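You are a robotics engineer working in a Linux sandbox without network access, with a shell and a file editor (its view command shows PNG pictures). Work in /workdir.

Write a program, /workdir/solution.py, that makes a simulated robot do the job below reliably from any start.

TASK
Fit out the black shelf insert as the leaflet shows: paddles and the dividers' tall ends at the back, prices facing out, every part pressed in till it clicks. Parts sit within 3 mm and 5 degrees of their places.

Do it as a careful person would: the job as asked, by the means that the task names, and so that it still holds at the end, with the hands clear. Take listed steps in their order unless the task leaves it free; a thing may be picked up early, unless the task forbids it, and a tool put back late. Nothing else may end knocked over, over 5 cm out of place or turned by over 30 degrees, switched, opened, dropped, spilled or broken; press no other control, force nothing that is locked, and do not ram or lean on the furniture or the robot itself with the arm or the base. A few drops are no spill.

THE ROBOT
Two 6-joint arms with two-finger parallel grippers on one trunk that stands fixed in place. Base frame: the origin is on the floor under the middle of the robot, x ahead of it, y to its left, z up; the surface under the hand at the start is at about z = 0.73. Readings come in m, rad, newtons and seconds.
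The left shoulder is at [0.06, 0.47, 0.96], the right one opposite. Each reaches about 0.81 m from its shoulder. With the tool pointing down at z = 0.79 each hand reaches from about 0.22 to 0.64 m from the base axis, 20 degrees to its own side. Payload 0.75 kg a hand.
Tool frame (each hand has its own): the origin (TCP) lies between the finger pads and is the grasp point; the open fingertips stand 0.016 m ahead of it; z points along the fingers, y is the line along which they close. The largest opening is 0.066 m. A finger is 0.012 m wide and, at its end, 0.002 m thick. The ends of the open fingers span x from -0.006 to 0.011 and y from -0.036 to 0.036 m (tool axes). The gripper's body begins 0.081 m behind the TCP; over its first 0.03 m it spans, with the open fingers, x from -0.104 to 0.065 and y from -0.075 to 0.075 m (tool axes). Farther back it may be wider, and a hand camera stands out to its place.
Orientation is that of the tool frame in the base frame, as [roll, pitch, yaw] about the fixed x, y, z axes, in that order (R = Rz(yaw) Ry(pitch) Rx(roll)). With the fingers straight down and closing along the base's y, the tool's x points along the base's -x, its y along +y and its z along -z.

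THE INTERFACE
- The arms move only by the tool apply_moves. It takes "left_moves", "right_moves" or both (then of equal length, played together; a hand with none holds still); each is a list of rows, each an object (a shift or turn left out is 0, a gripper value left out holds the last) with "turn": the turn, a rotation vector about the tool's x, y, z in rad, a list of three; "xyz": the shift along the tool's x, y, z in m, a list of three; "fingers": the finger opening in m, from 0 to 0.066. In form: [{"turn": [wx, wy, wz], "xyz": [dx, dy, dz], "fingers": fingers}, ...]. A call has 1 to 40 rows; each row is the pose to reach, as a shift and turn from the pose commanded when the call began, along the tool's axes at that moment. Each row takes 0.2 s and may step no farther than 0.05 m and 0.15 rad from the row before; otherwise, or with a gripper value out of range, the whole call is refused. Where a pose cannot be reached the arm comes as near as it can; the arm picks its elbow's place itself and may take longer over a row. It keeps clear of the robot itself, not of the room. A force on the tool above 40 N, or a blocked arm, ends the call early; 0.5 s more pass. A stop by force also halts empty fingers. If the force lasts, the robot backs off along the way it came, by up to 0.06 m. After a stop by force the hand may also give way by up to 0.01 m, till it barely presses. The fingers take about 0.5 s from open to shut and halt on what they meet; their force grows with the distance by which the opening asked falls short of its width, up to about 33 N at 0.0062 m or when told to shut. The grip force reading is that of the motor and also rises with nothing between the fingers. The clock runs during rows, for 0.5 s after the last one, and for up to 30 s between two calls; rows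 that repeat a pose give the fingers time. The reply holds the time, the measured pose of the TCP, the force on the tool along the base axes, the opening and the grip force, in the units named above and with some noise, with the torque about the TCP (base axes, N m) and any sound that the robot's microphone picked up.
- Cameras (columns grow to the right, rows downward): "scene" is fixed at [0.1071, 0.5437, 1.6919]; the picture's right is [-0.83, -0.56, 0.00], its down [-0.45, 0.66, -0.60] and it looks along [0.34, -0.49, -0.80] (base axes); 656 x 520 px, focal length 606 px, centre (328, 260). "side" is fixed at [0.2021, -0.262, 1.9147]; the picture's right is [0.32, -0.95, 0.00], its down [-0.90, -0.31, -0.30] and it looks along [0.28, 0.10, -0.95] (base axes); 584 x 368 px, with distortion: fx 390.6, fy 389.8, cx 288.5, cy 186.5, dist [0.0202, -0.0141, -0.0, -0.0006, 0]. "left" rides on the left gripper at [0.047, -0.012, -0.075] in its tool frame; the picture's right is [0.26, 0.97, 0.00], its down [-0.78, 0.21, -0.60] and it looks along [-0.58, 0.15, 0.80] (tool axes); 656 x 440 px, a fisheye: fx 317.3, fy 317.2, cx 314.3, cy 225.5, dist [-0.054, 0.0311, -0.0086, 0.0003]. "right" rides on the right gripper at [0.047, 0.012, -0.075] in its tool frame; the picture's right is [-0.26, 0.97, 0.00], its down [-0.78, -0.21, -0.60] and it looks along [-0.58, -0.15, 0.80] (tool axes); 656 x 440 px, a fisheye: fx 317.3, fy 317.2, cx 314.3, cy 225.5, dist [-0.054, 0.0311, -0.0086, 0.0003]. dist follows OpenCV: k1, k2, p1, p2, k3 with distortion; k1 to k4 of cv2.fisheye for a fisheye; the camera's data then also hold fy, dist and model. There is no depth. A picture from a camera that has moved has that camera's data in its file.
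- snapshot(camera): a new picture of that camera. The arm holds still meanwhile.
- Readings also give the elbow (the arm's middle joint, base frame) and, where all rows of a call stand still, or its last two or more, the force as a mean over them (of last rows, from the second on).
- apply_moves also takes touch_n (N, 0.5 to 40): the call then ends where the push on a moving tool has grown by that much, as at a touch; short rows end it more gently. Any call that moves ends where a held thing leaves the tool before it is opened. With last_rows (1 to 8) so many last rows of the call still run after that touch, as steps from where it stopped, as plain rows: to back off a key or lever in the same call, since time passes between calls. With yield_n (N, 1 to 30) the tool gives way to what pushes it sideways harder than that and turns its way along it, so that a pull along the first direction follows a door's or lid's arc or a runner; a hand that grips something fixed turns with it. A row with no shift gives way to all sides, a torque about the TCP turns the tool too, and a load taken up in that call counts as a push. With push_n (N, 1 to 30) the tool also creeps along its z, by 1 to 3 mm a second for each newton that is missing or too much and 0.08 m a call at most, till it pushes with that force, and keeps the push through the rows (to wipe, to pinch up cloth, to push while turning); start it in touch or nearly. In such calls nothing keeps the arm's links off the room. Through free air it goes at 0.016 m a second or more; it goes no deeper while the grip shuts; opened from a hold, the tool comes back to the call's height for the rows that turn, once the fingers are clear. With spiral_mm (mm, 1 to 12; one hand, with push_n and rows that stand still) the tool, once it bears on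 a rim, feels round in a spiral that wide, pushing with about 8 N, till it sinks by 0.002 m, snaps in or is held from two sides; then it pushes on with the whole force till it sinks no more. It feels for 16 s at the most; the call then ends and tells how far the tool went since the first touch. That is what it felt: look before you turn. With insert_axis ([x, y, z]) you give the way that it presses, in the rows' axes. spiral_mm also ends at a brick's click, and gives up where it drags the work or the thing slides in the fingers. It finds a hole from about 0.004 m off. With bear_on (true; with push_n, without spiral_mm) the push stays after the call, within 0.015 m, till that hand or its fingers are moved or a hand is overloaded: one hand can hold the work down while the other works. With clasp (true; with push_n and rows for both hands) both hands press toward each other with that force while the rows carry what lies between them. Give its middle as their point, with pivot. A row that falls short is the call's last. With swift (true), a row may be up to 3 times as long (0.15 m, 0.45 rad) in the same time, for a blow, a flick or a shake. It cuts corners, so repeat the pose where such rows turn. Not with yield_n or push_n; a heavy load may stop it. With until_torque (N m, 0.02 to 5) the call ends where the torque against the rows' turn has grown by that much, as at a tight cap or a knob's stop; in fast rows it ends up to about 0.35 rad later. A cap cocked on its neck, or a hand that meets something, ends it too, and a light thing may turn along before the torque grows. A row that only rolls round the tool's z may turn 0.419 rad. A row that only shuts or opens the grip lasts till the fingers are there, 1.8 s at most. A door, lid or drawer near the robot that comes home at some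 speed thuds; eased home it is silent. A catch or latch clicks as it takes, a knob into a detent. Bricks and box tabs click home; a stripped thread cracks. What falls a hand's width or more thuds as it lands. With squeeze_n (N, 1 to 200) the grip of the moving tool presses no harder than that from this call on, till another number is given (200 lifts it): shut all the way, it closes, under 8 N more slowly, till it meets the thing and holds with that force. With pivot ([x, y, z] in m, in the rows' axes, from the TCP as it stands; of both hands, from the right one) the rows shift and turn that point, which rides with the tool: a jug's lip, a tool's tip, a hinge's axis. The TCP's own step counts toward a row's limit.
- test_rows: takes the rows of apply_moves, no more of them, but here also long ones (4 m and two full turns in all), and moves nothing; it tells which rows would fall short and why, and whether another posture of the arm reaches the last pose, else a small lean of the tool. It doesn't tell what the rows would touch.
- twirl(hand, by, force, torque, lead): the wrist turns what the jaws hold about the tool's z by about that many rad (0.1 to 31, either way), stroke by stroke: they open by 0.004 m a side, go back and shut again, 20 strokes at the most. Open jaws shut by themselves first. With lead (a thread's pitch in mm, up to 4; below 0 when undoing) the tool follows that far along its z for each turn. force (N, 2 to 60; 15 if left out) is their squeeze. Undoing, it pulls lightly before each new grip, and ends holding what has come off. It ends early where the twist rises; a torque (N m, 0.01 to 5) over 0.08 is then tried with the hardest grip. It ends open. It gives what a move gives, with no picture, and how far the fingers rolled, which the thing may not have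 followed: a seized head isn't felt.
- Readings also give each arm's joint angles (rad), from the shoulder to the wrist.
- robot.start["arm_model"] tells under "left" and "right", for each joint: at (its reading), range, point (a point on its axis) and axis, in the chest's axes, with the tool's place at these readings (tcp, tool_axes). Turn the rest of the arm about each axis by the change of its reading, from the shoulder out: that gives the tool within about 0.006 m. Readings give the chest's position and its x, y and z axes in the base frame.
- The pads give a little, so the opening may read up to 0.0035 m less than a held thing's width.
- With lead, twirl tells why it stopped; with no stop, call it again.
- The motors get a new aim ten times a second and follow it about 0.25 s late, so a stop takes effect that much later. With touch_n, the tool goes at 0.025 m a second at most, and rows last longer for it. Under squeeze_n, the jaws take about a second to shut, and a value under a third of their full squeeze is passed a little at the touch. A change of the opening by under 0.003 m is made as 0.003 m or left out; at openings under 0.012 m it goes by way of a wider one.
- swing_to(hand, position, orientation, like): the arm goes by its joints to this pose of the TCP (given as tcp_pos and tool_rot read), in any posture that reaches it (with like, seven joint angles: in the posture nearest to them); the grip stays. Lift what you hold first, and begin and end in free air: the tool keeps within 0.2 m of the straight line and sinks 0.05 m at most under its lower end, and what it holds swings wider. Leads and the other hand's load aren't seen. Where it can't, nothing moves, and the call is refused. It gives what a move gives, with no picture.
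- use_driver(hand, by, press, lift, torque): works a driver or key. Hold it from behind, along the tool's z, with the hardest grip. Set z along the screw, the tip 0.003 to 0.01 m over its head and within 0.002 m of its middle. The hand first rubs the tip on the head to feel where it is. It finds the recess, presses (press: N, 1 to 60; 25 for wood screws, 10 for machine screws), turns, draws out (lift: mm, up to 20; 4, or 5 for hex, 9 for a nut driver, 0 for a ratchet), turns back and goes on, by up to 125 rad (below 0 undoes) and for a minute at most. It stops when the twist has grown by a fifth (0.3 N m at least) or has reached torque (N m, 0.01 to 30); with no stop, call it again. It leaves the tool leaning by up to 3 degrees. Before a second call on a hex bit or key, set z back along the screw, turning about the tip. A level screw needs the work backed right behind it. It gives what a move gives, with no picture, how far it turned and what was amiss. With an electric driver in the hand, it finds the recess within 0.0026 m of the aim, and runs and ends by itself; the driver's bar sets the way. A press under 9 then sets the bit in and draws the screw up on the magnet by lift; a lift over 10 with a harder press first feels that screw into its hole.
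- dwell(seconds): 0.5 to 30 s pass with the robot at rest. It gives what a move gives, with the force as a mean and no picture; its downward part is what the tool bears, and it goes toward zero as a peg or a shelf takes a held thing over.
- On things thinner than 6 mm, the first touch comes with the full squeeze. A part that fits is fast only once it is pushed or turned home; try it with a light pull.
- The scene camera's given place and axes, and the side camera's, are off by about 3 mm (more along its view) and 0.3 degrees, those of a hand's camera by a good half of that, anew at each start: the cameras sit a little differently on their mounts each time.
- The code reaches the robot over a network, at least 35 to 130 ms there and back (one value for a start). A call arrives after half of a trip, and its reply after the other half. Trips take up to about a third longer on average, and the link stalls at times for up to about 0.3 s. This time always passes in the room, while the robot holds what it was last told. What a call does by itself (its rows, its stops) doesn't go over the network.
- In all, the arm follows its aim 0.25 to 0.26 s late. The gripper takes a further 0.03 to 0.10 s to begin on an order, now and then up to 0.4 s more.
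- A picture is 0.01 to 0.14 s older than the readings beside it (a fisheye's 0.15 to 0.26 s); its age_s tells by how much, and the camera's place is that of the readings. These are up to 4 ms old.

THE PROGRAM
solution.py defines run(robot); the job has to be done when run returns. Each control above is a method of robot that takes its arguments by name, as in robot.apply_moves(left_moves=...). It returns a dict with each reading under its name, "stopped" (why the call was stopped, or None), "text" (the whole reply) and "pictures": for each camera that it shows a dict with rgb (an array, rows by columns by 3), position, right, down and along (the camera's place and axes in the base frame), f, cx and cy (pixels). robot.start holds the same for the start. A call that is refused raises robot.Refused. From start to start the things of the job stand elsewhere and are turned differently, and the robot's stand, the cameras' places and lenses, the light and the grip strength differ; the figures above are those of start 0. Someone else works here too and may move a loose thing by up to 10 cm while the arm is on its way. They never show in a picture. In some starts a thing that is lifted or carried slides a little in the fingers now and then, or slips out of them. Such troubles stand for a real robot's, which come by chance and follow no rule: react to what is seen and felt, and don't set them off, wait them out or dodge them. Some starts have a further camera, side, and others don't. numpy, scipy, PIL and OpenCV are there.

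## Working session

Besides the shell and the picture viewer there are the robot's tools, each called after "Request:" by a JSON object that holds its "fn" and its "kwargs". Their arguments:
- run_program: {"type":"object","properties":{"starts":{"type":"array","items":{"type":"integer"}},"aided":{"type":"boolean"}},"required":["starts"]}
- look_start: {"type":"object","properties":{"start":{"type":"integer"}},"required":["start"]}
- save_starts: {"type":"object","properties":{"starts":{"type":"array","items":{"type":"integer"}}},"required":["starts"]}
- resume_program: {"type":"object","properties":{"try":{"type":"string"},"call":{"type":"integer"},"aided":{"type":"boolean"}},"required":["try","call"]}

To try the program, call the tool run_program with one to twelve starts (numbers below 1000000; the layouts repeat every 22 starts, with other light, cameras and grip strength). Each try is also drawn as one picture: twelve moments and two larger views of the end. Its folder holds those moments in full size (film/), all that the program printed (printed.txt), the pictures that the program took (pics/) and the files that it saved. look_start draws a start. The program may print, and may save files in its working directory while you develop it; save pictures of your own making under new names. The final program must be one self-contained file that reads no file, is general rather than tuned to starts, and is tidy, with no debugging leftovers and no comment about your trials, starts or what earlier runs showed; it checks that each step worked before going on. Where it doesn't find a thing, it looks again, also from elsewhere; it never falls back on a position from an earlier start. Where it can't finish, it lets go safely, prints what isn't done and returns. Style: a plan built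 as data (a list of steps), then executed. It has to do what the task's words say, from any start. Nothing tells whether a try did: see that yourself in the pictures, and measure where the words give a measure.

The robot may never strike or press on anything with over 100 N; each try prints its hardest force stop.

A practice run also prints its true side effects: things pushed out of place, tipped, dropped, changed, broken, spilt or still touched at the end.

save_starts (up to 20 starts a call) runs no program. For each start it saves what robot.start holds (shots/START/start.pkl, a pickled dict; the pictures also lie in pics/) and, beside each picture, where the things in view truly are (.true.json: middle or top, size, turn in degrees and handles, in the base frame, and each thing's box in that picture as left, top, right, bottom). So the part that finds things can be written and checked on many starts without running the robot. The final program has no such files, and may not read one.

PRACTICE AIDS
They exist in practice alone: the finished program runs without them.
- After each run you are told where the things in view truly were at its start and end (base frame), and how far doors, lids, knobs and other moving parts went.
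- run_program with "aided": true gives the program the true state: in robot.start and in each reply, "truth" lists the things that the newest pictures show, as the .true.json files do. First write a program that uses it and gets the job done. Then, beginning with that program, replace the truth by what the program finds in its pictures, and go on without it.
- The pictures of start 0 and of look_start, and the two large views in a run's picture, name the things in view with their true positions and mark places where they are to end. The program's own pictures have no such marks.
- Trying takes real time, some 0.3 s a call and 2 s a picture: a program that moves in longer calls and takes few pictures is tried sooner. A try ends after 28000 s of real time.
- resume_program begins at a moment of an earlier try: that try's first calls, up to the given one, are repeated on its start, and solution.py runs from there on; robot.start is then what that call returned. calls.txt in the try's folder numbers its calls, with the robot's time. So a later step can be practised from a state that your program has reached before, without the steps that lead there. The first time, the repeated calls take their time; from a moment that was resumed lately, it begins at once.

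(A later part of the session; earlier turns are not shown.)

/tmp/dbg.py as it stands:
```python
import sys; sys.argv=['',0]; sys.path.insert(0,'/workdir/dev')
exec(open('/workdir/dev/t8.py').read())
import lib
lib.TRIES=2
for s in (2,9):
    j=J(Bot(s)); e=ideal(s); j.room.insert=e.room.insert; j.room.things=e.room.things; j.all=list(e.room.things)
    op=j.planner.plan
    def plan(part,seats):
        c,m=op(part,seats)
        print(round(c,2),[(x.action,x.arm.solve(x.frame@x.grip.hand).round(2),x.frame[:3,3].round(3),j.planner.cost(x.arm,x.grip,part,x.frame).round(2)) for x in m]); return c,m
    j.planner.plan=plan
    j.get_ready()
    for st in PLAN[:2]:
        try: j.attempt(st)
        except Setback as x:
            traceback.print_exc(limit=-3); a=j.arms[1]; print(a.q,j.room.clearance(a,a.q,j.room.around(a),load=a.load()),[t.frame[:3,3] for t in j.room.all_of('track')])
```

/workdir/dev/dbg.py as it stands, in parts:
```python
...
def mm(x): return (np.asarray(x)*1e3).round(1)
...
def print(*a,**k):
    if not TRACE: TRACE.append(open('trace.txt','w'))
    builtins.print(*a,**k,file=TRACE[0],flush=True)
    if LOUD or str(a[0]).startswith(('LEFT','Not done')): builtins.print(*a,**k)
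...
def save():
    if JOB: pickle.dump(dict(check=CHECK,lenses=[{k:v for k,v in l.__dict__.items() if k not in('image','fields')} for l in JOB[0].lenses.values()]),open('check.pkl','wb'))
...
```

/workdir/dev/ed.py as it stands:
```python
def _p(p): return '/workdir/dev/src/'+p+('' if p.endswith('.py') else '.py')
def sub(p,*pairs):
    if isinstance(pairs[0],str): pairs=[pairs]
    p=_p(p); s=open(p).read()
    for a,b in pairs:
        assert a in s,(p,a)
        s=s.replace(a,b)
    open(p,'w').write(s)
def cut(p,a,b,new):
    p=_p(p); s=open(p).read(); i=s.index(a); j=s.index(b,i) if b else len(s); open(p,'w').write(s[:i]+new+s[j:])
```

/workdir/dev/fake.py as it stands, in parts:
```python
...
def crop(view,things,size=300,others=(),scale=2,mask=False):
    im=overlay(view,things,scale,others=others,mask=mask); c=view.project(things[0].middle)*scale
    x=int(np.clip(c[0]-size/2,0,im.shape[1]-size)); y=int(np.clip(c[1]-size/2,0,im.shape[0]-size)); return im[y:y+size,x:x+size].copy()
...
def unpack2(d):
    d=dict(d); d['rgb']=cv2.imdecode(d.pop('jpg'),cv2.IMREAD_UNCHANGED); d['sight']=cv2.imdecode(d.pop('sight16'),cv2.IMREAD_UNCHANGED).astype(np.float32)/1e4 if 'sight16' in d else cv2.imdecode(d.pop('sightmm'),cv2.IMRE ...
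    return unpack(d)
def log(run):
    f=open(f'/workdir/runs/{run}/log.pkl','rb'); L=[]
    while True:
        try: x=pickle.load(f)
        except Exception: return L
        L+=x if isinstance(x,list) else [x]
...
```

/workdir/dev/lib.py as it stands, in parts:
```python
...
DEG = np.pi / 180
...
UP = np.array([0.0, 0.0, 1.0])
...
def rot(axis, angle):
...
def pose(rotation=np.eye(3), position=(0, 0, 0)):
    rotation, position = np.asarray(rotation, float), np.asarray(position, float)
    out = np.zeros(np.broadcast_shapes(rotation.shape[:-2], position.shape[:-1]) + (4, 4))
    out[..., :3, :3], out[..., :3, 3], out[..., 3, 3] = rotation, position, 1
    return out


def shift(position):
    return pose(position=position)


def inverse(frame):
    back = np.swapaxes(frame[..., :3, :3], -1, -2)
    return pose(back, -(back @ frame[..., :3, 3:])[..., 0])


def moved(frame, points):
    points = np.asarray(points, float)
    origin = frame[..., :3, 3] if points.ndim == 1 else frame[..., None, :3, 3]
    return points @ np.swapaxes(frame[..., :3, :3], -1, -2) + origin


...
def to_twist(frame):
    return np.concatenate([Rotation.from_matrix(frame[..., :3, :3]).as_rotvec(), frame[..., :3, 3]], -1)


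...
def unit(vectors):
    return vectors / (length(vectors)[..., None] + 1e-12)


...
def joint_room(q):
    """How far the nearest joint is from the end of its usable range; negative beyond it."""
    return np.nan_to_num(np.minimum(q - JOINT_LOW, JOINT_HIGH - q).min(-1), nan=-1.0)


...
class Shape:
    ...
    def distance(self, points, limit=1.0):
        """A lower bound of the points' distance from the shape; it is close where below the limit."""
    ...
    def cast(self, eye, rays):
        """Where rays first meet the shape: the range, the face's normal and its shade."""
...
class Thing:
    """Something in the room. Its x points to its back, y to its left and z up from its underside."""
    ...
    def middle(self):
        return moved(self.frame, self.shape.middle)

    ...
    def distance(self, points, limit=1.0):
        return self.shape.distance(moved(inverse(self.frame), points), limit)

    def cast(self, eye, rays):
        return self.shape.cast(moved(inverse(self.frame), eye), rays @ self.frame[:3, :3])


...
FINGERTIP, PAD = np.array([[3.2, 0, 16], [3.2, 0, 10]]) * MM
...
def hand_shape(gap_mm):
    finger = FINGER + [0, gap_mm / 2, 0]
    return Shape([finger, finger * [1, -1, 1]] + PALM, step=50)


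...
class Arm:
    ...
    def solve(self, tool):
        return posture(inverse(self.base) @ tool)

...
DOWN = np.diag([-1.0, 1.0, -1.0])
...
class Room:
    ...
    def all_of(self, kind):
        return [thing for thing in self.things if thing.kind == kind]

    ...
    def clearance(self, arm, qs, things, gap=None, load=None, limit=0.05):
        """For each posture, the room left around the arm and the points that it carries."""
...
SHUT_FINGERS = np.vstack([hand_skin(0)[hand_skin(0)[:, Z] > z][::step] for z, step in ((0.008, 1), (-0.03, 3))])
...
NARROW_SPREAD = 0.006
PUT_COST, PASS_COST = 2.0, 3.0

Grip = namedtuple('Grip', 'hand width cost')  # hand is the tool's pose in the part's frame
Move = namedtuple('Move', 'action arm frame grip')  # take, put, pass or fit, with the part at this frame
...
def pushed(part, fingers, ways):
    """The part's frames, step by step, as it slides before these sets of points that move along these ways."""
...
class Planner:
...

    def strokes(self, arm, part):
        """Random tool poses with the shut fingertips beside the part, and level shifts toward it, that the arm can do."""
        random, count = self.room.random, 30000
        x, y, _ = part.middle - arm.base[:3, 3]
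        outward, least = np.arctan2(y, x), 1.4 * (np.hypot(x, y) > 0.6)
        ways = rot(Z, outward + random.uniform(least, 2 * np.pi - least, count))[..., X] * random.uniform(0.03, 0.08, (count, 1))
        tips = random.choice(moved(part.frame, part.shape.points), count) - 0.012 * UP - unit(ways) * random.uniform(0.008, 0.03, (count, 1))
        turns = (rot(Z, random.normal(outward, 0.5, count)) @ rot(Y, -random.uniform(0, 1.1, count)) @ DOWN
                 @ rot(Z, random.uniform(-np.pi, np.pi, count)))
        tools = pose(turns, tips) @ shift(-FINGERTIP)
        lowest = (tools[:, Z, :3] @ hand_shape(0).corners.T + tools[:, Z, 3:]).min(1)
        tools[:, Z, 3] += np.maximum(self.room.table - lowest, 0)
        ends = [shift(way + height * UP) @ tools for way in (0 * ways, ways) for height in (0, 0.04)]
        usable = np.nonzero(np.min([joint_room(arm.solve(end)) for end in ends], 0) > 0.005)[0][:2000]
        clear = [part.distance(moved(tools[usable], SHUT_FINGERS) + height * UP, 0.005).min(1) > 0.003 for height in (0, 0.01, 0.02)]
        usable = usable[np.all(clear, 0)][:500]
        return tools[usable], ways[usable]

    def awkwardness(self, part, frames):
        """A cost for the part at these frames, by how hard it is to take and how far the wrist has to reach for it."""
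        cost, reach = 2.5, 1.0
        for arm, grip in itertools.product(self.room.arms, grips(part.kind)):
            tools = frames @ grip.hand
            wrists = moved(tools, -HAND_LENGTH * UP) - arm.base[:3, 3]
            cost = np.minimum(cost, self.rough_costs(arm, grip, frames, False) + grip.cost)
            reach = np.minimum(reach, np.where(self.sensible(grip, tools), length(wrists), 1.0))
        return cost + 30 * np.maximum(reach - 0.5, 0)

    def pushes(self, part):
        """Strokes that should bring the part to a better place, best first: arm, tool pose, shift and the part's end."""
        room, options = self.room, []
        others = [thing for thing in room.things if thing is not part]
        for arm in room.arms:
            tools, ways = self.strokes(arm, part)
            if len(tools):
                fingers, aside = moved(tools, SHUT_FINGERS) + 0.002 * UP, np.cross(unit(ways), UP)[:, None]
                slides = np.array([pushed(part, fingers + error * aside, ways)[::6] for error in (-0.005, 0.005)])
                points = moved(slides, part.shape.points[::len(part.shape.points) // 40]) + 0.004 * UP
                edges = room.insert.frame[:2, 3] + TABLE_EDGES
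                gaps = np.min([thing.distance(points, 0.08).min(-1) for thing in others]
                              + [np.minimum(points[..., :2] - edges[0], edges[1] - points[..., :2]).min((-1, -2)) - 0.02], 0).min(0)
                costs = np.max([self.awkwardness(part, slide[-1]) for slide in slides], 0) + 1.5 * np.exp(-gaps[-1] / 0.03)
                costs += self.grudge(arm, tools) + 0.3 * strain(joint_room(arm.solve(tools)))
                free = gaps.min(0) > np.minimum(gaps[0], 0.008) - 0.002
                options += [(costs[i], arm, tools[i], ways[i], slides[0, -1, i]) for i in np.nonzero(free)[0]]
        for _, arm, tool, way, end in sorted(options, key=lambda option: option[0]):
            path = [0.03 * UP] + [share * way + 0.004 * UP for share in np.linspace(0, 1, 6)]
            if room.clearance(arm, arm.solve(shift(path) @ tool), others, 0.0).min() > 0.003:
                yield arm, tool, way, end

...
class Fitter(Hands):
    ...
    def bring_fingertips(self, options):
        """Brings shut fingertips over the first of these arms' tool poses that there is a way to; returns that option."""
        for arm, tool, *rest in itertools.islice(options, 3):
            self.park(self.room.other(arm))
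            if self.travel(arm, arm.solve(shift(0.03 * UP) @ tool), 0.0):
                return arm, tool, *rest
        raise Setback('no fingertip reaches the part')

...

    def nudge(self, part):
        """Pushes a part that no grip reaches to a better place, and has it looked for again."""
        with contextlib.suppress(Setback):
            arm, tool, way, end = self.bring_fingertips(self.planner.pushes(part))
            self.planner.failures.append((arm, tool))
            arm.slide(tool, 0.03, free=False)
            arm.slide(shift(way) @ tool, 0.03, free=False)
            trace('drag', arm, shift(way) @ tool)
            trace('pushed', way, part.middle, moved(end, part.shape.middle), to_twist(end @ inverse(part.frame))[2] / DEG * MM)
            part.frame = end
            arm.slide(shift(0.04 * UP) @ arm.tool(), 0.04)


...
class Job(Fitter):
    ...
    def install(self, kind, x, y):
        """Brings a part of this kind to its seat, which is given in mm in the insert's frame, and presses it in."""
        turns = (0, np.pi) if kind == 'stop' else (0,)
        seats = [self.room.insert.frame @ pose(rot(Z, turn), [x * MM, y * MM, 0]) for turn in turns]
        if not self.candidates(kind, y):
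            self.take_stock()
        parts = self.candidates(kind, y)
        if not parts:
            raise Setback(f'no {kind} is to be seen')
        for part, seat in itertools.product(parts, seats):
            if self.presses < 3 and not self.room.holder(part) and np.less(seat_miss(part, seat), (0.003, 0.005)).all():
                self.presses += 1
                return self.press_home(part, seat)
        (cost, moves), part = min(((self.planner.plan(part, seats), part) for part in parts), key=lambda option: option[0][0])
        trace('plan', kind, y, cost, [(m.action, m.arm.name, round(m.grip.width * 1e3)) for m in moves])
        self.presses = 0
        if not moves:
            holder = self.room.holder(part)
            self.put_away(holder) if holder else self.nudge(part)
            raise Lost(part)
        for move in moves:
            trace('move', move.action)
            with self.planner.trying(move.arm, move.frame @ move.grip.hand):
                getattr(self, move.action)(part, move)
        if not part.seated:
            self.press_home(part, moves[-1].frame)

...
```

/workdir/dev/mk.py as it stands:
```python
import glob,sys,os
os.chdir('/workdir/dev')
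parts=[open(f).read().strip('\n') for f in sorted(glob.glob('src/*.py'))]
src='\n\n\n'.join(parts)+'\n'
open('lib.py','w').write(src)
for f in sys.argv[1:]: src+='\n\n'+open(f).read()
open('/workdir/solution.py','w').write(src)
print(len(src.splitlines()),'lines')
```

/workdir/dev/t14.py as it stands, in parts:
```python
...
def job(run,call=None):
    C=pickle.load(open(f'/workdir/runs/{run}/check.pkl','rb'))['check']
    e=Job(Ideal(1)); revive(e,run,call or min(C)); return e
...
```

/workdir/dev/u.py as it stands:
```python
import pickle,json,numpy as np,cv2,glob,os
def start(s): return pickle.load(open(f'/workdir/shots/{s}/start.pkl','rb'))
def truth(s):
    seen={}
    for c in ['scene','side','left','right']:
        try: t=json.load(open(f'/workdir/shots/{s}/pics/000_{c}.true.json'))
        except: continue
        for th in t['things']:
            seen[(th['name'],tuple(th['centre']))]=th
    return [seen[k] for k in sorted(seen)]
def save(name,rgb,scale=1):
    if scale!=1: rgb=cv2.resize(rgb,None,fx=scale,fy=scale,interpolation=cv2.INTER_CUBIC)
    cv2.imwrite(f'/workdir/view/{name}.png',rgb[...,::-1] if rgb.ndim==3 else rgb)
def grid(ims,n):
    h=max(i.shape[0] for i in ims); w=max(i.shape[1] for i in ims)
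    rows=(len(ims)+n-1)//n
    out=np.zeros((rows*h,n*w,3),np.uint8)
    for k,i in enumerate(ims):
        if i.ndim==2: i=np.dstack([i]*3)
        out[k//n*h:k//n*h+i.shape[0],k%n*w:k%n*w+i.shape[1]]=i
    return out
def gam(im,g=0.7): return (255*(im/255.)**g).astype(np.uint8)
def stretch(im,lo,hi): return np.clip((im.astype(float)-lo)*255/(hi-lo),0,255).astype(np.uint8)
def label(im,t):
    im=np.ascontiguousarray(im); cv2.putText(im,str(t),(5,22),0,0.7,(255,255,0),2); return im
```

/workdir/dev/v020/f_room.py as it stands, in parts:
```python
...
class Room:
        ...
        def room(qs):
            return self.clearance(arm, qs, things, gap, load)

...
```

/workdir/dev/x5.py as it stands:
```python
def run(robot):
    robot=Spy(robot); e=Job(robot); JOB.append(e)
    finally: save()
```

View /workdir/view/a.png

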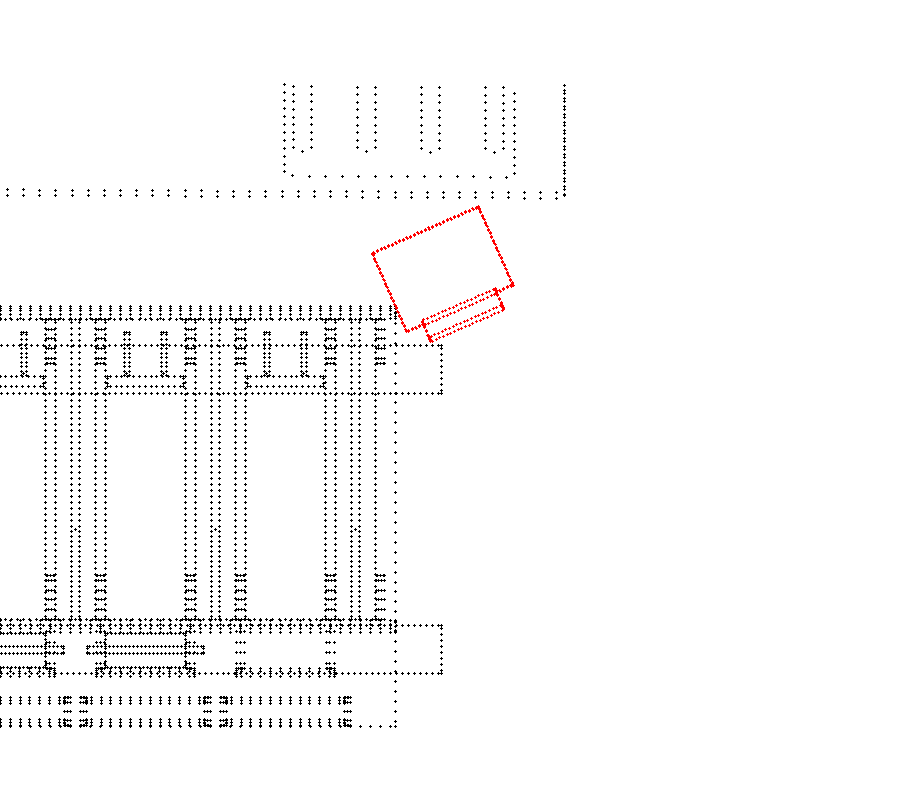

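View /workdir/view/b.png

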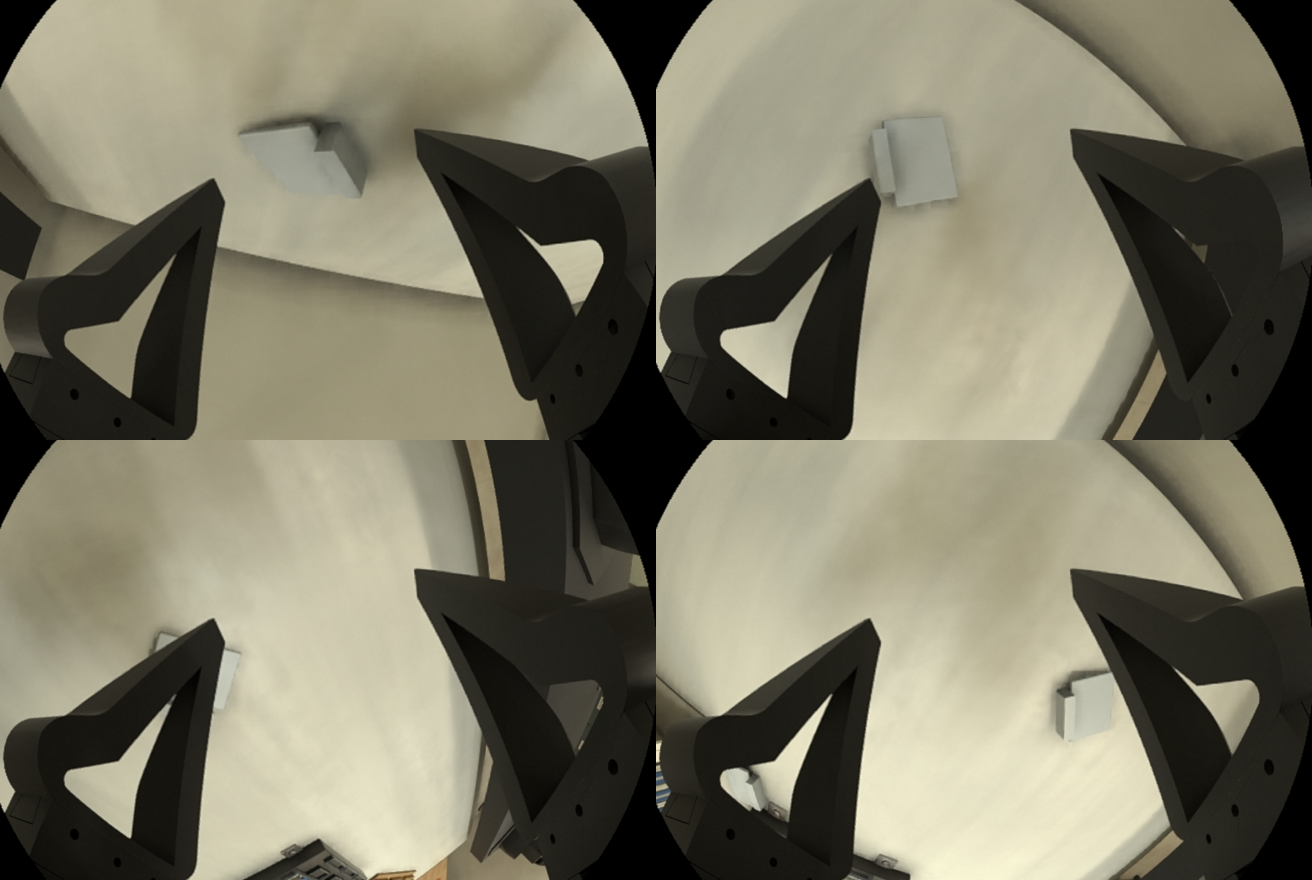

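```bash
cd /workdir/dev; export OMP_NUM_THREADS=1; sed -n 70,110p fake.py; cat > t28.py <<'E'
from fake import *
L=log('027_start97'); d=L[106]
T=[Thing(k,f) for k,f,c,s in d['things']]; part=T[-1] if T[-1].kind=='stop' and T[-1].middle[0]>.65 else max([t for t in T if t.kind=='stop'],key=lambda t:t.middle[0])
vs=[unview(v) for v in d['views']] if 'unview' in globals() else None
print(vs is None)
E
python3 t28.py
```

```text
def ideal(s,seed=0):
    e=Eyes(Ideal(s)); room=e.room; room.insert=Thing('insert',shift([.591,-.02,.752]))
    room.things=[room.insert,Thing('brackets',room.insert.frame),Thing('leaflet',shift([.735,-.02,.73]))]+true_things(u.truth(s),np.random.default_rng(s+seed))
    return e
def unpack2(d):
    d=dict(d); d['rgb']=cv2.imdecode(d.pop('jpg'),cv2.IMREAD_UNCHANGED); d['sight']=cv2.imdecode(d.pop('sight16'),cv2.IMREAD_UNCHANGED).astype(np.float32)/1e4 if 'sight16' in d else cv2.imdecode(d.pop('sightmm'),cv2.IMREAD_UNCHANGED)
    return unpack(d)
def log(run):
    f=open(f'/workdir/runs/{run}/log.pkl','rb'); L=[]
    while True:
        try: x=pickle.load(f)
        except Exception: return L
        L+=x if isinstance(x,list) else [x]
def entry(x):
    return Thing(x['kind'],x['frame']),[unpack2(v) for v in x['views']],[Thing(k,f) for k,f in x['others']]
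True
```

```bash
cd /workdir/dev; export OMP_NUM_THREADS=1; cat > t28.py <<'E'
from fake import *
L=log('027_start97'); d=L[106]
T=[Thing(k,f) for k,f,c,s in d['things']]; part=max([t for t in T if t.kind=='stop'],key=lambda t:t.middle[0])
vs=[unpack2(v) for v in d['views']]
u.save('b',u.grid([crop(v,[part],450,T,3) for v in vs[:6]],3))
E
python3 t28.py
```

```text
(no output)
```

View /workdir/view/b.png

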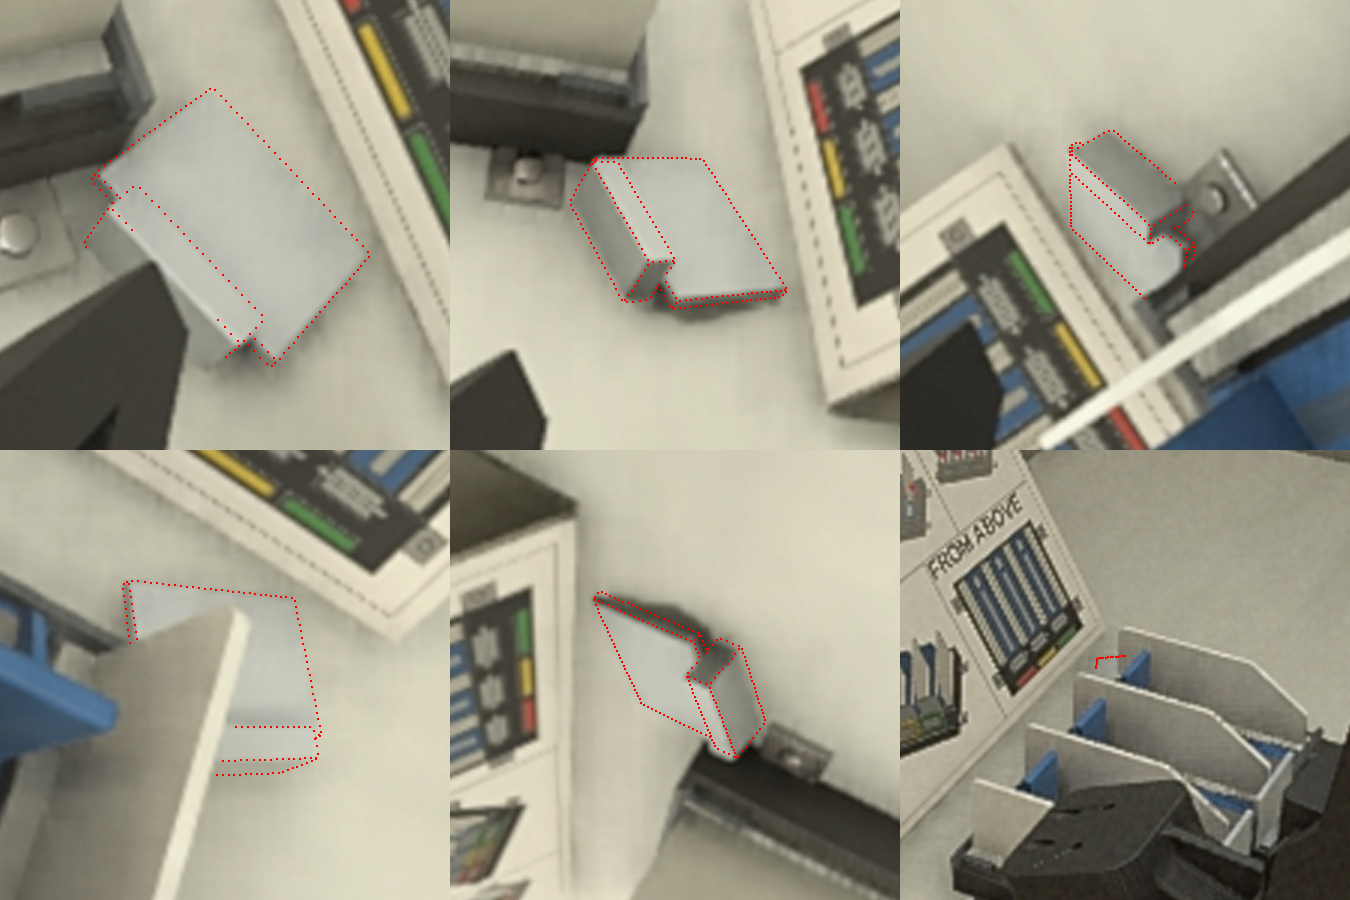

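```bash
cd /workdir/dev; export OMP_NUM_THREADS=1; grep -n "== stop\|Setback\|drag" ../runs/018_start31/trace.txt | cut -c1-160; grep -o "sto([^)]*)" ../runs/018_start31/trace.txt | tr '\n' ' '; cat > t29.py <<'E'
from t14 import *
e=job('027_start97',642); P=e.planner; room=e.room
part=[t for t in room.all_of('stop') if not t.seated][0]
arm=room.arms[1]; others=[t for t in room.things if t is not part]
tools,ways=P.strokes(arm,part)
fingers, aside = moved(tools, SHUT_FINGERS) + 0.002 * UP, np.cross(unit(ways), UP)[:, None]
slides = np.array([pushed(part, fingers + error * aside, ways)[::6] for error in (-0.005, 0.005)])
points = moved(slides, part.shape.points[::len(part.shape.points) // 40]) + 0.004 * UP
gaps = np.min([thing.distance(points, 0.08).min(-1) for thing in others], 0).min(0)
free = gaps.min(0) > np.minimum(gaps[0], 0.008) - 0.002
cl=np.array([room.clearance(arm, arm.solve(shift([0.03 * UP] + [share * way + 0.004 * UP for share in np.linspace(0, 1, 6)]) @ tool), others, 0.0).min() for tool,way in zip(tools,ways)])
print(free.sum(),(cl>0.003).sum(),(cl>0).sum(),gaps[0,0])
for i in np.nonzero(cl>0.001)[0][:30]: print(mm(moved(inverse(part.frame)@tools[i],FINGERTIP)),tools[i][:3,2],mm(ways[i]),mm(cl[i]),mm(gaps[:,i]),mm(moved(slides[0,-1,i],part.shape.middle)-part.middle))
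E
python3 t29.py
```

```text
148:Setback: the divider is not where it was
189:Setback: the divider sits otherwise in the fingers than planned
215:Setback: the divider is not where it was
246:== stop 70 3.8 R9_L58. call 590 t 1596.2 cpu 260
270:== stop 0 4.1 R9_R58. call 636 t 1717.8 cpu 272
299:== stop -70 3.8 R9_R58. call 693 t 1865.6 cpu 290
302:Setback: the stop is not where it was
305:== stop -70 inf DRAG call 711 t 1932.7 cpu 303
306: drag r gap 0.0 F [ 2.5 -1.1  5.6] err [ 3.6  1.6 10. ] [-3.2 18.8 -0.2]
307:Setback: the stop is not where it was
310:== stop -70 5.3 R58_R58. call 733 t 2005.8 cpu 315
sto(0.538,-0.209,0.733 t98) sto(0.438,-0.439,0.732 t98) sto(0.538,-0.208,0.735 t91) sto(0.538,-0.209,0.733 t98) sto(0.438,-0.439,0.732 t98) sto(0.538,-0.208,0.735 t91) sto(0.538,-0.209,0.733 t98) sto(0.438,-0.439,0.732 t98) sto(0.538,-0.208,0.735 t91) sto(0.682,-0.172,0.735 t98) sto(0.648,-0.232,0.735 t97) 369 20 29 0.002049284006262711
[  2.7 -41.1   3.2] [ 0.418  0.47  -0.777] [-16.4  31.7   0. ] 8.2 [ 2.   2.  -1.2 -5.7 -5.7] [0. 0. 0.]
[  3.3 -43.4   2.4] [ 0.388  0.247 -0.888] [-12.4  40.6   0. ] 6.4 [ 2.   2.  -2.6 -5.  -5.7] [ 2.7 14.8  0. ]
[  4.3 -48.3   5.4] [ 0.344  0.439 -0.83 ] [-26.4  40.9   0. ] 4.3 [ 2.   2.  -7.4 -5.7 -5.7] [0. 0. 0.]
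[ -2.4 -41.6  50.7] [ 0.634  0.248 -0.733] [-37.8  12.8   0. ] 1.4 [  2.    2.   -2.5  -9.9 -10.7] [-9.   8.6  0. ]
[  3.4 -30.   -1. ] [ 0.294  0.472 -0.831] [-13.3  46.    0. ] 3.7 [ 2.  -3.7 -3.5 -5.6 -5.1] [-2.4  7.9  0. ]
[  1.6 -49.2  31.2] [ 0.531  0.429 -0.73 ] [-69.5  23.4   0. ] 4.8 [ 2.  -2.1 -9.  -5.7 -5.7] [0. 0. 0.]
[  2.2 -38.8   8.3] [ 0.573  0.523 -0.631] [-14.5  32.1   0. ] 4.3 [ 2.   2.  -4.7 -8.8 -6.4] [ 0.3 13.6  0. ]
[  2.4 -39.9   7.9] [ 0.345  0.674 -0.653] [-10.7  37.9   0. ] 3.5 [ 2.   2.  -3.8 -9.9 -8.4] [ 2.4 17.1  0. ]
[  2.9 -44.9  14.6] [ 0.52   0.347 -0.781] [-30.5  47.7   0. ] 3.6 [ 2.  -2.7 -7.8 -5.7 -5.7] [-3.1 27.1  0. ]
[  2.1 -42.3  16.7] [ 0.392  0.532 -0.75 ] [-38.9  27.5   0. ] 4.5 [ 2.  -1.4 -7.4 -6.2 -6.5] [-8.9  3.9  0. ]
[  6.8 -32.5   1.5] [ 0.458  0.217 -0.862] [-17.9  35.7   0. ] 2.2 [ 2.  -3.3 -3.4 -5.7 -5.4] [0. 0. 0.]
[  2.9 -41.8  15.1] [ 0.512  0.402 -0.759] [-24.9  25.5   0. ] 4.7 [ 2.  -2.9 -7.4 -5.9 -5.9] [-2.6  4.6  0. ]
[  3.  -47.6   6.2] [ 0.469  0.432 -0.77 ] [-18.2  46.5   0. ] 3.9 [ 2.   2.  -4.2 -8.6 -5.7] [ 1.4 17.4  0. ]
[ -3.2 -50.3  43.6] [ 0.578  0.51  -0.637] [-14.6  27.7   0. ] 3.4 [ 2.   2.   2.  -1.6 -7.1] [-4.3 10.7  0. ]
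[ -0.1 -42.9  29.2] [ 0.539  0.343 -0.769] [-35.    7.3   0. ] 3.7 [ 2.   2.  -1.1 -3.7 -6.2] [0. 0. 0.]
[ -1.9 -50.1  41.2] [ 0.608  0.224 -0.761] [-18.6  32.1   0. ] 4.3 [  2.   2.   2.  -5. -10.] [-4.8 14.8  0. ]
[  3.7 -56.9  12.7] [ 0.377  0.292 -0.879] [-27.  71.   0.] 3.2 [ 2.   2.  -8.8 -5.7 -8.9] [ 2.3 35.6  0. ]
[  2.5 -38.9  19.8] [ 0.461  0.216 -0.861] [-43.7  21.7   0. ] 3.3 [ 2.  -4.3 -6.4 -5.8 -5.7] [-10.3   5.5   0. ]
[  1.3 -45.1  11.9] [ 0.378  0.355 -0.855] [-41.5  43.2   0. ] 3.3 [ 2.  -0.1 -6.9 -5.9 -5.7] [-7.7  8.1  0. ]
[  1.9 -40.7  15.5] [ 0.354  0.393 -0.848] [-26.9  16.8   0. ] 4.4 [ 2.   2.  -3.  -7.4 -7.5] [-3.7  1.9  0. ]
[  0.8 -55.3  34.3] [ 0.512  0.337 -0.79 ] [-26.   43.2   0. ] 4.8 [  2.    2.   -4.1 -10.7 -10.7] [-9.3 28.   0. ]
[  0.5 -55.7  27.2] [ 0.472  0.345 -0.811] [-52.   48.5   0. ] 1.8 [  2.    2.   -7.1 -10.7  -6.7] [-8.7 16.8  0. ]
[ -3.2 -47.8  42.7] [ 0.531  0.553 -0.642] [-31.3  11.4   0. ] 4.0 [ 2.   2.   1.1 -4.5 -7.4] [-2.   1.6  0. ]
[  1.  -43.3  14.1] [ 0.47   0.232 -0.851] [-57.8  49.6   0. ] 2.2 [ 2.  -3.6 -5.7 -5.7 -7.1] [-26.2  10.6   0. ]
```

```bash
cd /workdir/dev; sed -n '/def touches/,$p' v025/j_fit.py; grep -n "drag" v025/*.py v020/*.py | cut -c1-160; grep -n "DRAG\|drag" ../runs/0{15,18,20,21,25}_start*/trace.txt | cut -c1-170 | head -50
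```

```text
    def touches(self, part, ways):
        """Arms and tool poses, best first, whose shut fingertips bear on the part and can move along these shifts."""
        room, found = self.room, []
        turns = np.array([rot(Z, azimuth * DEG) @ rot(X, lean * DEG) @ rot(Y, tip * DEG) @ DOWN
                          for azimuth in range(0, 360, 10) for lean in range(-48, 49, 8) for tip in range(-48, 49, 12)])
        for rank, (point, edge) in enumerate((TOPS if part.frame[Z, Z] > 0.7 else FLANKS)[part.kind]):
            above = moved(part.frame, np.array(point) * MM) + 0.1 * UP
            top = above - part.cast(above, -UP[None])[0][0] * UP
            usable = turns if edge is None else turns[(np.abs(turns[:, Z, X]) < 0.1) & (np.abs(turns[:, :, X] @ part.frame[:3, edge]) < 0.8)]
            tips = hand_skin(0)[hand_skin(0)[:, Z] > FINGERTIP[Z] - 1e-4] @ np.swapaxes(usable, 1, 2)
            low = tips[..., Z] < tips[..., Z].min(1, keepdims=True) + 1e-4
            tools = pose(usable, top - (tips * low[..., None]).sum(1) / low.sum(1)[:, None])
            for arm in self.arms:
                qs = arm.solve(shift(np.array(ways))[:, None] @ tools)
                costs = strain(joint_room(qs).min(0) - 0.02) + 2 * (1 + tools[:, Z, Z]) + 0.4 * rank
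                costs += self.planner.grudge(arm, tools)
                found += [(costs[i], arm, tools[i], qs[:, i]) for i in np.nonzero(np.isfinite(costs))[0]]
        others = [thing for thing in room.things if thing is not part]
        for _, arm, tool, qs in sorted(found, key=lambda option: option[0])[:300]:
            if (room.clearance(arm, qs, others, 0.0).min() > 0.002
                    and room.clearance(arm, arm.solve(shift(0.004 * UP) @ tool), [part], 0.0)[0] > 0.001):
                yield arm, tool

    def bring_fingertips(self, part, ways):
        """Brings a hand's shut fingertips over the part; returns the arm and the tool's pose on the part."""
        for arm, tool in itertools.islice(self.touches(part, ways), 3):
            self.park(self.room.other(arm))
            if self.travel(arm, arm.solve(shift(0.03 * UP) @ tool), 0.0):
                return arm, inverse(part.frame) @ tool
        raise Setback(f'no fingertip reaches the {part.kind}')

    def press_home(self, part, seat):
        """Presses a part that stands in its seat with the shut fingertips."""
        part.frame = seat
        arm, hand = self.bring_fingertips(part, [0.03 * UP, 0.002 * UP])
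        watcher = self.room.other(arm)
        with self.planner.trying(arm, seat @ hand):
            self.visit(watcher, outline(part), 0.19)
            self.check_seat(part, seat, self.pinned_views([watcher]))
            if seat_miss(part, seat)[0] > 0.0035:
                raise Setback(f'the {part.kind} is not in its seat')
            arm.slide(shift(0.012 * UP) @ seat @ hand)
            arm.slide(shift(-0.002 * UP) @ seat @ hand, 0.02, free=False)
            trace('poke', arm, seat @ hand)
            self.press(arm, PRESS_FORCES)
            arm.slide(shift(0.03 * UP) @ arm.tool(), 0.04)
            self.check_seat(part, seat, self.pinned_views([watcher]))
            if not part.seated:
                raise Setback(f'the {part.kind} has not clicked in')

    def drag(self, part):
        """Draws a part that no grip reaches toward the nearer shoulder and into the open, with the fingertips on top."""
        room = self.room
        others = [thing for thing in room.things if thing is not part]

        def gaps(way):
            points = outline(part) + np.linspace(0, 1, 6)[:, None, None] * way + 0.004 * UP
            inside = (points[..., :2] - room.insert.frame[:2, 3] - TABLE_EDGES[:, None, None]) * np.array([1, -1])[:, None, None, None]
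            return np.min([thing.distance(points, 0.08).min(1) for thing in others] + [inside.min((0, 2, 3)) - 0.02], 0)

        def cost(way):
            reach = min(length((part.middle + way - arm.base[:3, 3])[:2]) for arm in self.arms)
            return 20 * max(reach - 0.55, 0) + 1.5 * np.exp(-gaps(way)[-1] / 0.03)

        ways = [rot(Z, turn * DEG)[:, X] * far for turn in range(0, 360, 20) for far in (0.04, 0.08)]
        ways = [way for way in ways if gaps(way).min() > min(gaps(way)[0], 0.005) - 0.002]
        for way in sorted(ways, key=cost)[:8]:
            path = [0.03 * UP, 0 * UP, way / 2, way, way + 0.03 * UP]
            if next(self.touches(part, path), None):
                arm, hand = self.bring_fingertips(part, path)
                tool = shift(-0.008 * UP) @ part.frame @ hand
                arm.slide(tool, 0.03, free=False)
                arm.slide(shift(way) @ tool, 0.03, free=False)
                trace('drag', arm, shift(way) @ tool)
                arm.slide(shift(0.04 * UP) @ arm.tool(), 0.04)
                part.frame = shift(way) @ part.frame
                return
v025/j_fit.py:163:    def drag(self, part):
v025/j_fit.py:186:                trace('drag', arm, shift(way) @ tool)
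v025/k_job.py:59:            self.put_away(holder) if holder else self.drag(part)
v020/j_fit.py:163:    def drag(self, part):
v020/j_fit.py:186:                trace('drag', arm, shift(way) @ tool)
v020/k_job.py:59:            self.put_away(holder) if holder else self.drag(part)
../runs/018_start26/trace.txt:89:== track 70 inf DRAG call 271 t 766.8 cpu 133
../runs/018_start26/trace.txt:90: drag r gap 0.0 F [6.5 0.9 2.4] err [3.2 2.  9. ] [-22.2   0.6  -2.8]
../runs/018_start31/trace.txt:305:== stop -70 inf DRAG call 711 t 1932.7 cpu 303
../runs/018_start31/trace.txt:306: drag r gap 0.0 F [ 2.5 -1.1  5.6] err [ 3.6  1.6 10. ] [-3.2 18.8 -0.2]
../runs/018_start34/trace.txt:297:== divider -105 inf DRAG call 923 t 2537.6 cpu 421
../runs/018_start34/trace.txt:299:== divider -105 inf DRAG call 924 t 2546.7 cpu 428
../runs/018_start34/trace.txt:301:== divider -105 inf DRAG call 925 t 2555.5 cpu 436
../runs/021_start56/trace.txt:244:== stop -70 inf DRAG call 574 t 1536.8 cpu 240
../runs/021_start56/trace.txt:245: drag r gap 0.0 F [-0.3 -1.3  1.9] err [ 3.5  0.2 10. ] [ -2.7 -19.7  -0.4]
../runs/021_start63/trace.txt:332:== stop -70 inf DRAG call 1144 t 3131.1 cpu 526
../runs/021_start63/trace.txt:334:== stop -70 inf DRAG call 1144 t 3131.1 cpu 528
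../runs/021_start63/trace.txt:336:== stop -70 inf DRAG call 1144 t 3131.1 cpu 530
../runs/021_start63/trace.txt:338:== stop -70 inf DRAG call 1144 t 3131.1 cpu 532
../runs/021_start63/trace.txt:340:== stop -70 inf DRAG call 1144 t 3131.1 cpu 533
../runs/021_start63/trace.txt:342:== stop -70 inf DRAG call 1144 t 3131.1 cpu 535
../runs/021_start63/trace.txt:344:== stop -70 inf DRAG call 1144 t 3131.1 cpu 537
../runs/021_start63/trace.txt:346:== stop -70 inf DRAG call 1144 t 3131.1 cpu 539
../runs/021_start63/trace.txt:348:== stop -70 inf DRAG call 1144 t 3131.1 cpu 540
../runs/021_start63/trace.txt:350:== stop -70 inf DRAG call 1144 t 3131.1 cpu 542
../runs/021_start63/trace.txt:352:== stop -70 inf DRAG call 1144 t 3131.1 cpu 544
../runs/021_start65/trace.txt:162:== divider -35 inf DRAG call 413 t 1105.2 cpu 176
../runs/021_start65/trace.txt:164:== divider -35 inf DRAG call 413 t 1105.2 cpu 183
../runs/021_start65/trace.txt:166:== divider -35 inf DRAG call 413 t 1105.2 cpu 191
../runs/021_start65/trace.txt:168:== divider -35 inf DRAG call 413 t 1105.2 cpu 198
../runs/021_start65/trace.txt:170:== divider -35 inf DRAG call 413 t 1105.2 cpu 205
../runs/021_start65/trace.txt:172:== divider -35 inf DRAG call 413 t 1105.2 cpu 212
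../runs/021_start65/trace.txt:174:== divider -35 inf DRAG call 413 t 1105.2 cpu 219
../runs/021_start65/trace.txt:176:== divider -35 inf DRAG call 413 t 1105.2 cpu 226
../runs/021_start65/trace.txt:178:== divider -35 inf DRAG call 413 t 1105.2 cpu 234
../runs/021_start65/trace.txt:180:== divider -35 inf DRAG call 413 t 1105.2 cpu 241
../runs/021_start65/trace.txt:182:== divider -35 inf DRAG call 413 t 1105.2 cpu 248
../runs/021_start65/trace.txt:184:== divider -35 inf DRAG call 413 t 1105.2 cpu 255
../runs/021_start65/trace.txt:186:== divider -35 inf DRAG call 413 t 1105.2 cpu 262
../runs/021_start65/trace.txt:188:== divider -35 inf DRAG call 413 t 1105.2 cpu 269
../runs/021_start65/trace.txt:190:== divider -35 inf DRAG call 413 t 1105.2 cpu 276
../runs/021_start65/trace.txt:192:== divider -35 inf DRAG call 413 t 1105.2 cpu 283
../runs/025_start78/trace.txt:245:== stop -70 inf DRAG call 620 t 1677.2 cpu 344
../runs/025_start78/trace.txt:246: drag r gap 0.0 F [1.  0.3 2.6] err [ 3.8 -1.7  9.7] [ -0.9 -22.4   0.6]
../runs/025_start87/trace.txt:195:== divider -105 inf DRAG call 493 t 1342.8 cpu 275
../runs/025_start87/trace.txt:196: drag l gap 0.0 F [ 8.2 -2.7 -2.9] err [1.6 0.6 0.2] [ 4.3  0.1 -4.4]
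../runs/025_start87/trace.txt:200:== divider -105 inf DRAG call 518 t 1418.3 cpu 285
../runs/025_start87/trace.txt:201: drag l gap 0.0 F [ 4.8 -3.1 -2.3] err [ 1.2 -1.5  0.7] [-9.8  6.7 -1.5]
../runs/025_start87/trace.txt:205:== divider -105 inf DRAG call 539 t 1490.3 cpu 296
../runs/025_start87/trace.txt:206: drag l gap 0.0 F [ 2.5 -0.8 -4.2] err [1.3 0.3 1.1] [-5.8  4.2  0.4]
../runs/025_start87/trace.txt:210:== divider -105 inf DRAG call 562 t 1557.2 cpu 307
../runs/025_start87/trace.txt:211: drag l gap 0.0 F [0.6 0.3 0. ] err [ 0.1 -0.6  1.4] [-7.8 -2.2 -4.3]
../runs/025_start87/trace.txt:215:== divider -105 inf DRAG call 628 t 1759.9 cpu 359
../runs/025_start87/trace.txt:216: drag l gap 0.0 F [ 5.1 -2.9 -3.4] err [0.9 0.2 1.5] [ 5.7  2.8 -0.4]
../runs/025_start87/trace.txt:220:== divider -105 inf DRAG call 652 t 1855.2 cpu 370
../runs/025_start87/trace.txt:221: drag l gap 0.0 F [ 2.3 -1.2 -1. ] err [-0.1  2.   1. ] [-4.8  2.5 -0.9]grep: ../runs/015_start*/trace.txt: No such file or directory
```

```bash
cd /workdir/dev; export OMP_NUM_THREADS=1; python3 - <<'E'
from ed import *
cut('g_plan','    def strokes(self','    def awkwardness','''    def strokes(self, arm, part, on_top):
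        """Random tool poses with the shut fingertips beside the part or on it, and level shifts, that the arm can do."""
        random, count = self.room.random, 30000
        x, y, _ = part.middle - arm.base[:3, 3]
        outward, least = np.arctan2(y, x), 1.4 * (np.hypot(x, y) > 0.6)
        ways = rot(Z, outward + random.uniform(least, 2 * np.pi - least, count))[..., X] * random.uniform(0.03, 0.08, (count, 1))
        tips = random.choice(moved(part.frame, part.shape.points), count)
        if on_top:
            eye = part.middle + UP
            rays = unit(tips + (part.middle - tips) * random.uniform(0.2, 1, (count, 1)) - eye)
            tips = eye + rays * part.cast(eye, rays)[0][:, None]
        else:
            tips -= 0.012 * UP + unit(ways) * random.uniform(0.008, 0.03, (count, 1))
        turns = (rot(Z, random.normal(outward, 0.5, count)) @ rot(Y, -random.uniform(0, 1.1, count)) @ DOWN
                 @ rot(Z, random.uniform(-np.pi, np.pi, count)))
        tools = pose(turns, tips) @ shift(-FINGERTIP)
        lowest = (tools[:, Z, :3] @ hand_shape(0).corners.T + tools[:, Z, 3:]).min(1)
        tools[:, Z, 3] += np.maximum((tips[:, Z] if on_top else self.room.table) - lowest, 0)
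        ends = [shift(way + height * UP) @ tools for way in (0 * ways, ways) for height in (-DRAG_DEPTH * on_top, 0.04)]
        usable = np.nonzero(np.min([joint_room(arm.solve(end)) for end in ends], 0) > 0.005)[0][:2000]
        clear = [part.distance(moved(tools[usable], SHUT_FINGERS) + height * UP, 0.005).min(1) > 0.003
                 for height in (0.004 * on_top, 0.01, 0.02)]
        usable = usable[np.all(clear, 0)][:500]
        return tools[usable], ways[usable]

''')
sub('g_plan',('def pushes(self, part):','def pushes(self, part, on_top):'),('self.strokes(arm, part)','self.strokes(arm, part, on_top)'),
 ('moved(tools, SHUT_FINGERS) + 0.002 * UP,','moved(tools, SHUT_FINGERS) + (-0.002 if on_top else 0.002) * UP,'),
 ('yield arm, tool, way, end','yield arm, shift(-DRAG_DEPTH * on_top * UP) @ tool, way, end'),
 ('PUT_COST, PASS_COST = 2.0, 3.0\n','PUT_COST, PASS_COST = 2.0, 3.0\nDRAG_DEPTH = 0.008  # aiming this far below a top makes the soft arm bear on it\n'))
sub('j_fit',('''    def nudge(self, part):
        """Pushes a part that no grip reaches to a better place, and has it looked for again."""
''','''    def nudge(self, part, drag_first):
        """Moves a part that no grip reaches to a better place, by a push at its side or a drag on its top."""
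        strokes = itertools.chain(self.planner.pushes(part, drag_first), self.planner.pushes(part, not drag_first))
'''),('self.bring_fingertips(self.planner.pushes(part))','self.bring_fingertips(strokes)'))
sub('k_job',('self.nudge(part)','self.nudge(part, drag_first=self.losses % 3 == 2)'))
E
python3 mk.py dbg.py x5.py; cat > t26.py <<'E'
from t14 import *
for run,call,kind in (('027_start97',642,'stop'),('027_start100',644,'stop'),('025_start87',493,'divider'),('017_start28',126,'track')):
  e=job(run,call); part=max([t for t in e.room.all_of(kind) if not t.seated],key=lambda t:t.middle[0])
  print(run,part.middle,e.planner.awkwardness(part,part.frame[None])); t0=time.time()
  for top in (False,True):
    for arm,tool,way,end in itertools.islice(e.planner.pushes(part,top),3):
        print(' ',top,arm.name,'tip',mm(moved(inverse(part.frame)@tool,FINGERTIP)),'z',tool[:3,2],'way',mm(way),'end',moved(end,part.shape.middle),round(to_twist(end@inverse(part.frame))[2]/DEG),e.planner.awkwardness(part,end[None]),round(float(joint_room(arm.solve(tool))),3),'%.0fs'%(time.time()-t0))
print(resource.getrusage(0).ru_maxrss/1e3)
E
python3 t26.py
```

```text
2428 lines
027_start97 [ 0.682 -0.173  0.737] [8.489]
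  True right tip [-2.5 11.1  7.2] z [ 0.294  0.333 -0.896] way [ -3.6 -64.4   0. ] end [ 0.668 -0.216  0.737] 66 [0.82] 0.053 5s
  True right tip [-3.   3.5  7.8] z [ 0.364  0.178 -0.914] way [  0.1 -69.3   0. ] end [ 0.67  -0.229  0.737] 59 [1.086] 0.036 6s
  True right tip [-5.   0.  24.8] z [ 0.569  0.563 -0.599] way [ 12.  -63.1   0. ] end [ 0.677 -0.224  0.737] 52 [1.858] 0.133 6s
027_start100 [ 0.753 -0.395  0.735] [5.71]
  False right tip [  0.7 -49.1  31.8] z [ 0.492  0.177 -0.853] way [-15.8  64.4   0. ] end [ 0.746 -0.381  0.735] -47 [1.46] 0.085 2s
  False right tip [  0.9 -42.6  29.6] z [ 0.595 -0.025 -0.803] way [-12.7  50.4   0. ] end [ 0.75  -0.382  0.735] -43 [1.598] 0.143 2s
  False right tip [ -0.7 -37.3  45.3] z [ 0.515  0.02  -0.857] way [-28.8  36.5   0. ] end [ 0.743 -0.39   0.735] -29 [1.82] 0.033 2s
  True right tip [ 1.6 -7.2 32.6] z [ 0.618  0.257 -0.743] way [-59.9 -10.1   0. ] end [ 0.703 -0.414  0.735] -46 [0.742] 0.055 4s
  True right tip [  2.3 -17.9  19.7] z [ 0.518  0.248 -0.819] way [-50.6  31.5   0. ] end [ 0.707 -0.387  0.735] -47 [0.761] 0.083 4s
  True right tip [  1.1 -20.9  31.3] z [ 0.73  -0.166 -0.663] way [-32.8  27.5   0. ] end [ 0.729 -0.384  0.735] -49 [0.83] 0.116 4s
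025_start87 [0.738 0.374 0.735] [6.464]
  False left tip [-84.9   8.1 -24.4] z [ 0.577 -0.226 -0.785] way [-38.6  52.3   0. ] end [0.737 0.399 0.735] -20 [2.518] 0.03 2s
  False left tip [-84.2   5.9   4.8] z [ 0.583  0.112 -0.804] way [-15.4  61.2   0. ] end [0.748 0.403 0.735] -23 [2.536] 0.066 2s
  False left tip [-82.1   3.5  -6.9] z [ 0.761  0.092 -0.643] way [-22.7  57.    0. ] end [0.743 0.403 0.735] -20 [2.738] 0.099 2s
  True left tip [-39.1   1.   15. ] z [ 0.693  0.065 -0.718] way [-59.4  18.6   0. ] end [0.703 0.374 0.735] -35 [0.561] 0.135 4s
  True left tip [-31.7   1.4  18.4] z [ 0.608  0.175 -0.775] way [-67.   27.6   0. ] end [0.689 0.382 0.735] -39 [0.504] 0.062 5s
  True left tip [-31.7   2.6  12.8] z [ 0.531 -0.033 -0.847] way [-64.8  21.9   0. ] end [0.699 0.378 0.735] -40 [0.528] 0.05 5s
017_start28 [ 0.601 -0.213  0.748] [0.177]
  False right tip [84.9 -7.9 -6.3] z [ 0.265 -0.035 -0.964] way [ 11.5 -35.8   0. ] end [ 0.614 -0.238  0.748] 3 [0.146] 0.186 2s
  False right tip [84.4 -7.8 -8.8] z [ 0.202  0.132 -0.97 ] way [  7.5 -52.5   0. ] end [ 0.619 -0.252  0.748] 10 [0.126] 0.21 2s
  False right tip [82.4  4.  22.7] z [ 0.147  0.104 -0.984] way [ 44.2 -34.2   0. ] end [ 0.64  -0.249  0.748] -5 [0.179] 0.268 2s
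  True right tip [ 44.6 -12.1  21.4] z [ 0.258  0.202 -0.945] way [-17.9 -47.    0. ] end [ 0.597 -0.242  0.748] 29 [0.087] 0.354 4s
  True right tip [ 46.2 -11.5  13.9] z [ 0.091  0.021 -0.996] way [-21.6 -47.6   0. ] end [ 0.596 -0.244  0.748] 29 [0.087] 0.147 5s
  True right tip [ 44.5 -12.1  33.5] z [ 0.211  0.163 -0.964] way [-33.5 -58.6   0. ] end [ 0.576 -0.244  0.748] 39 [0.082] 0.36 5s
194.356
```

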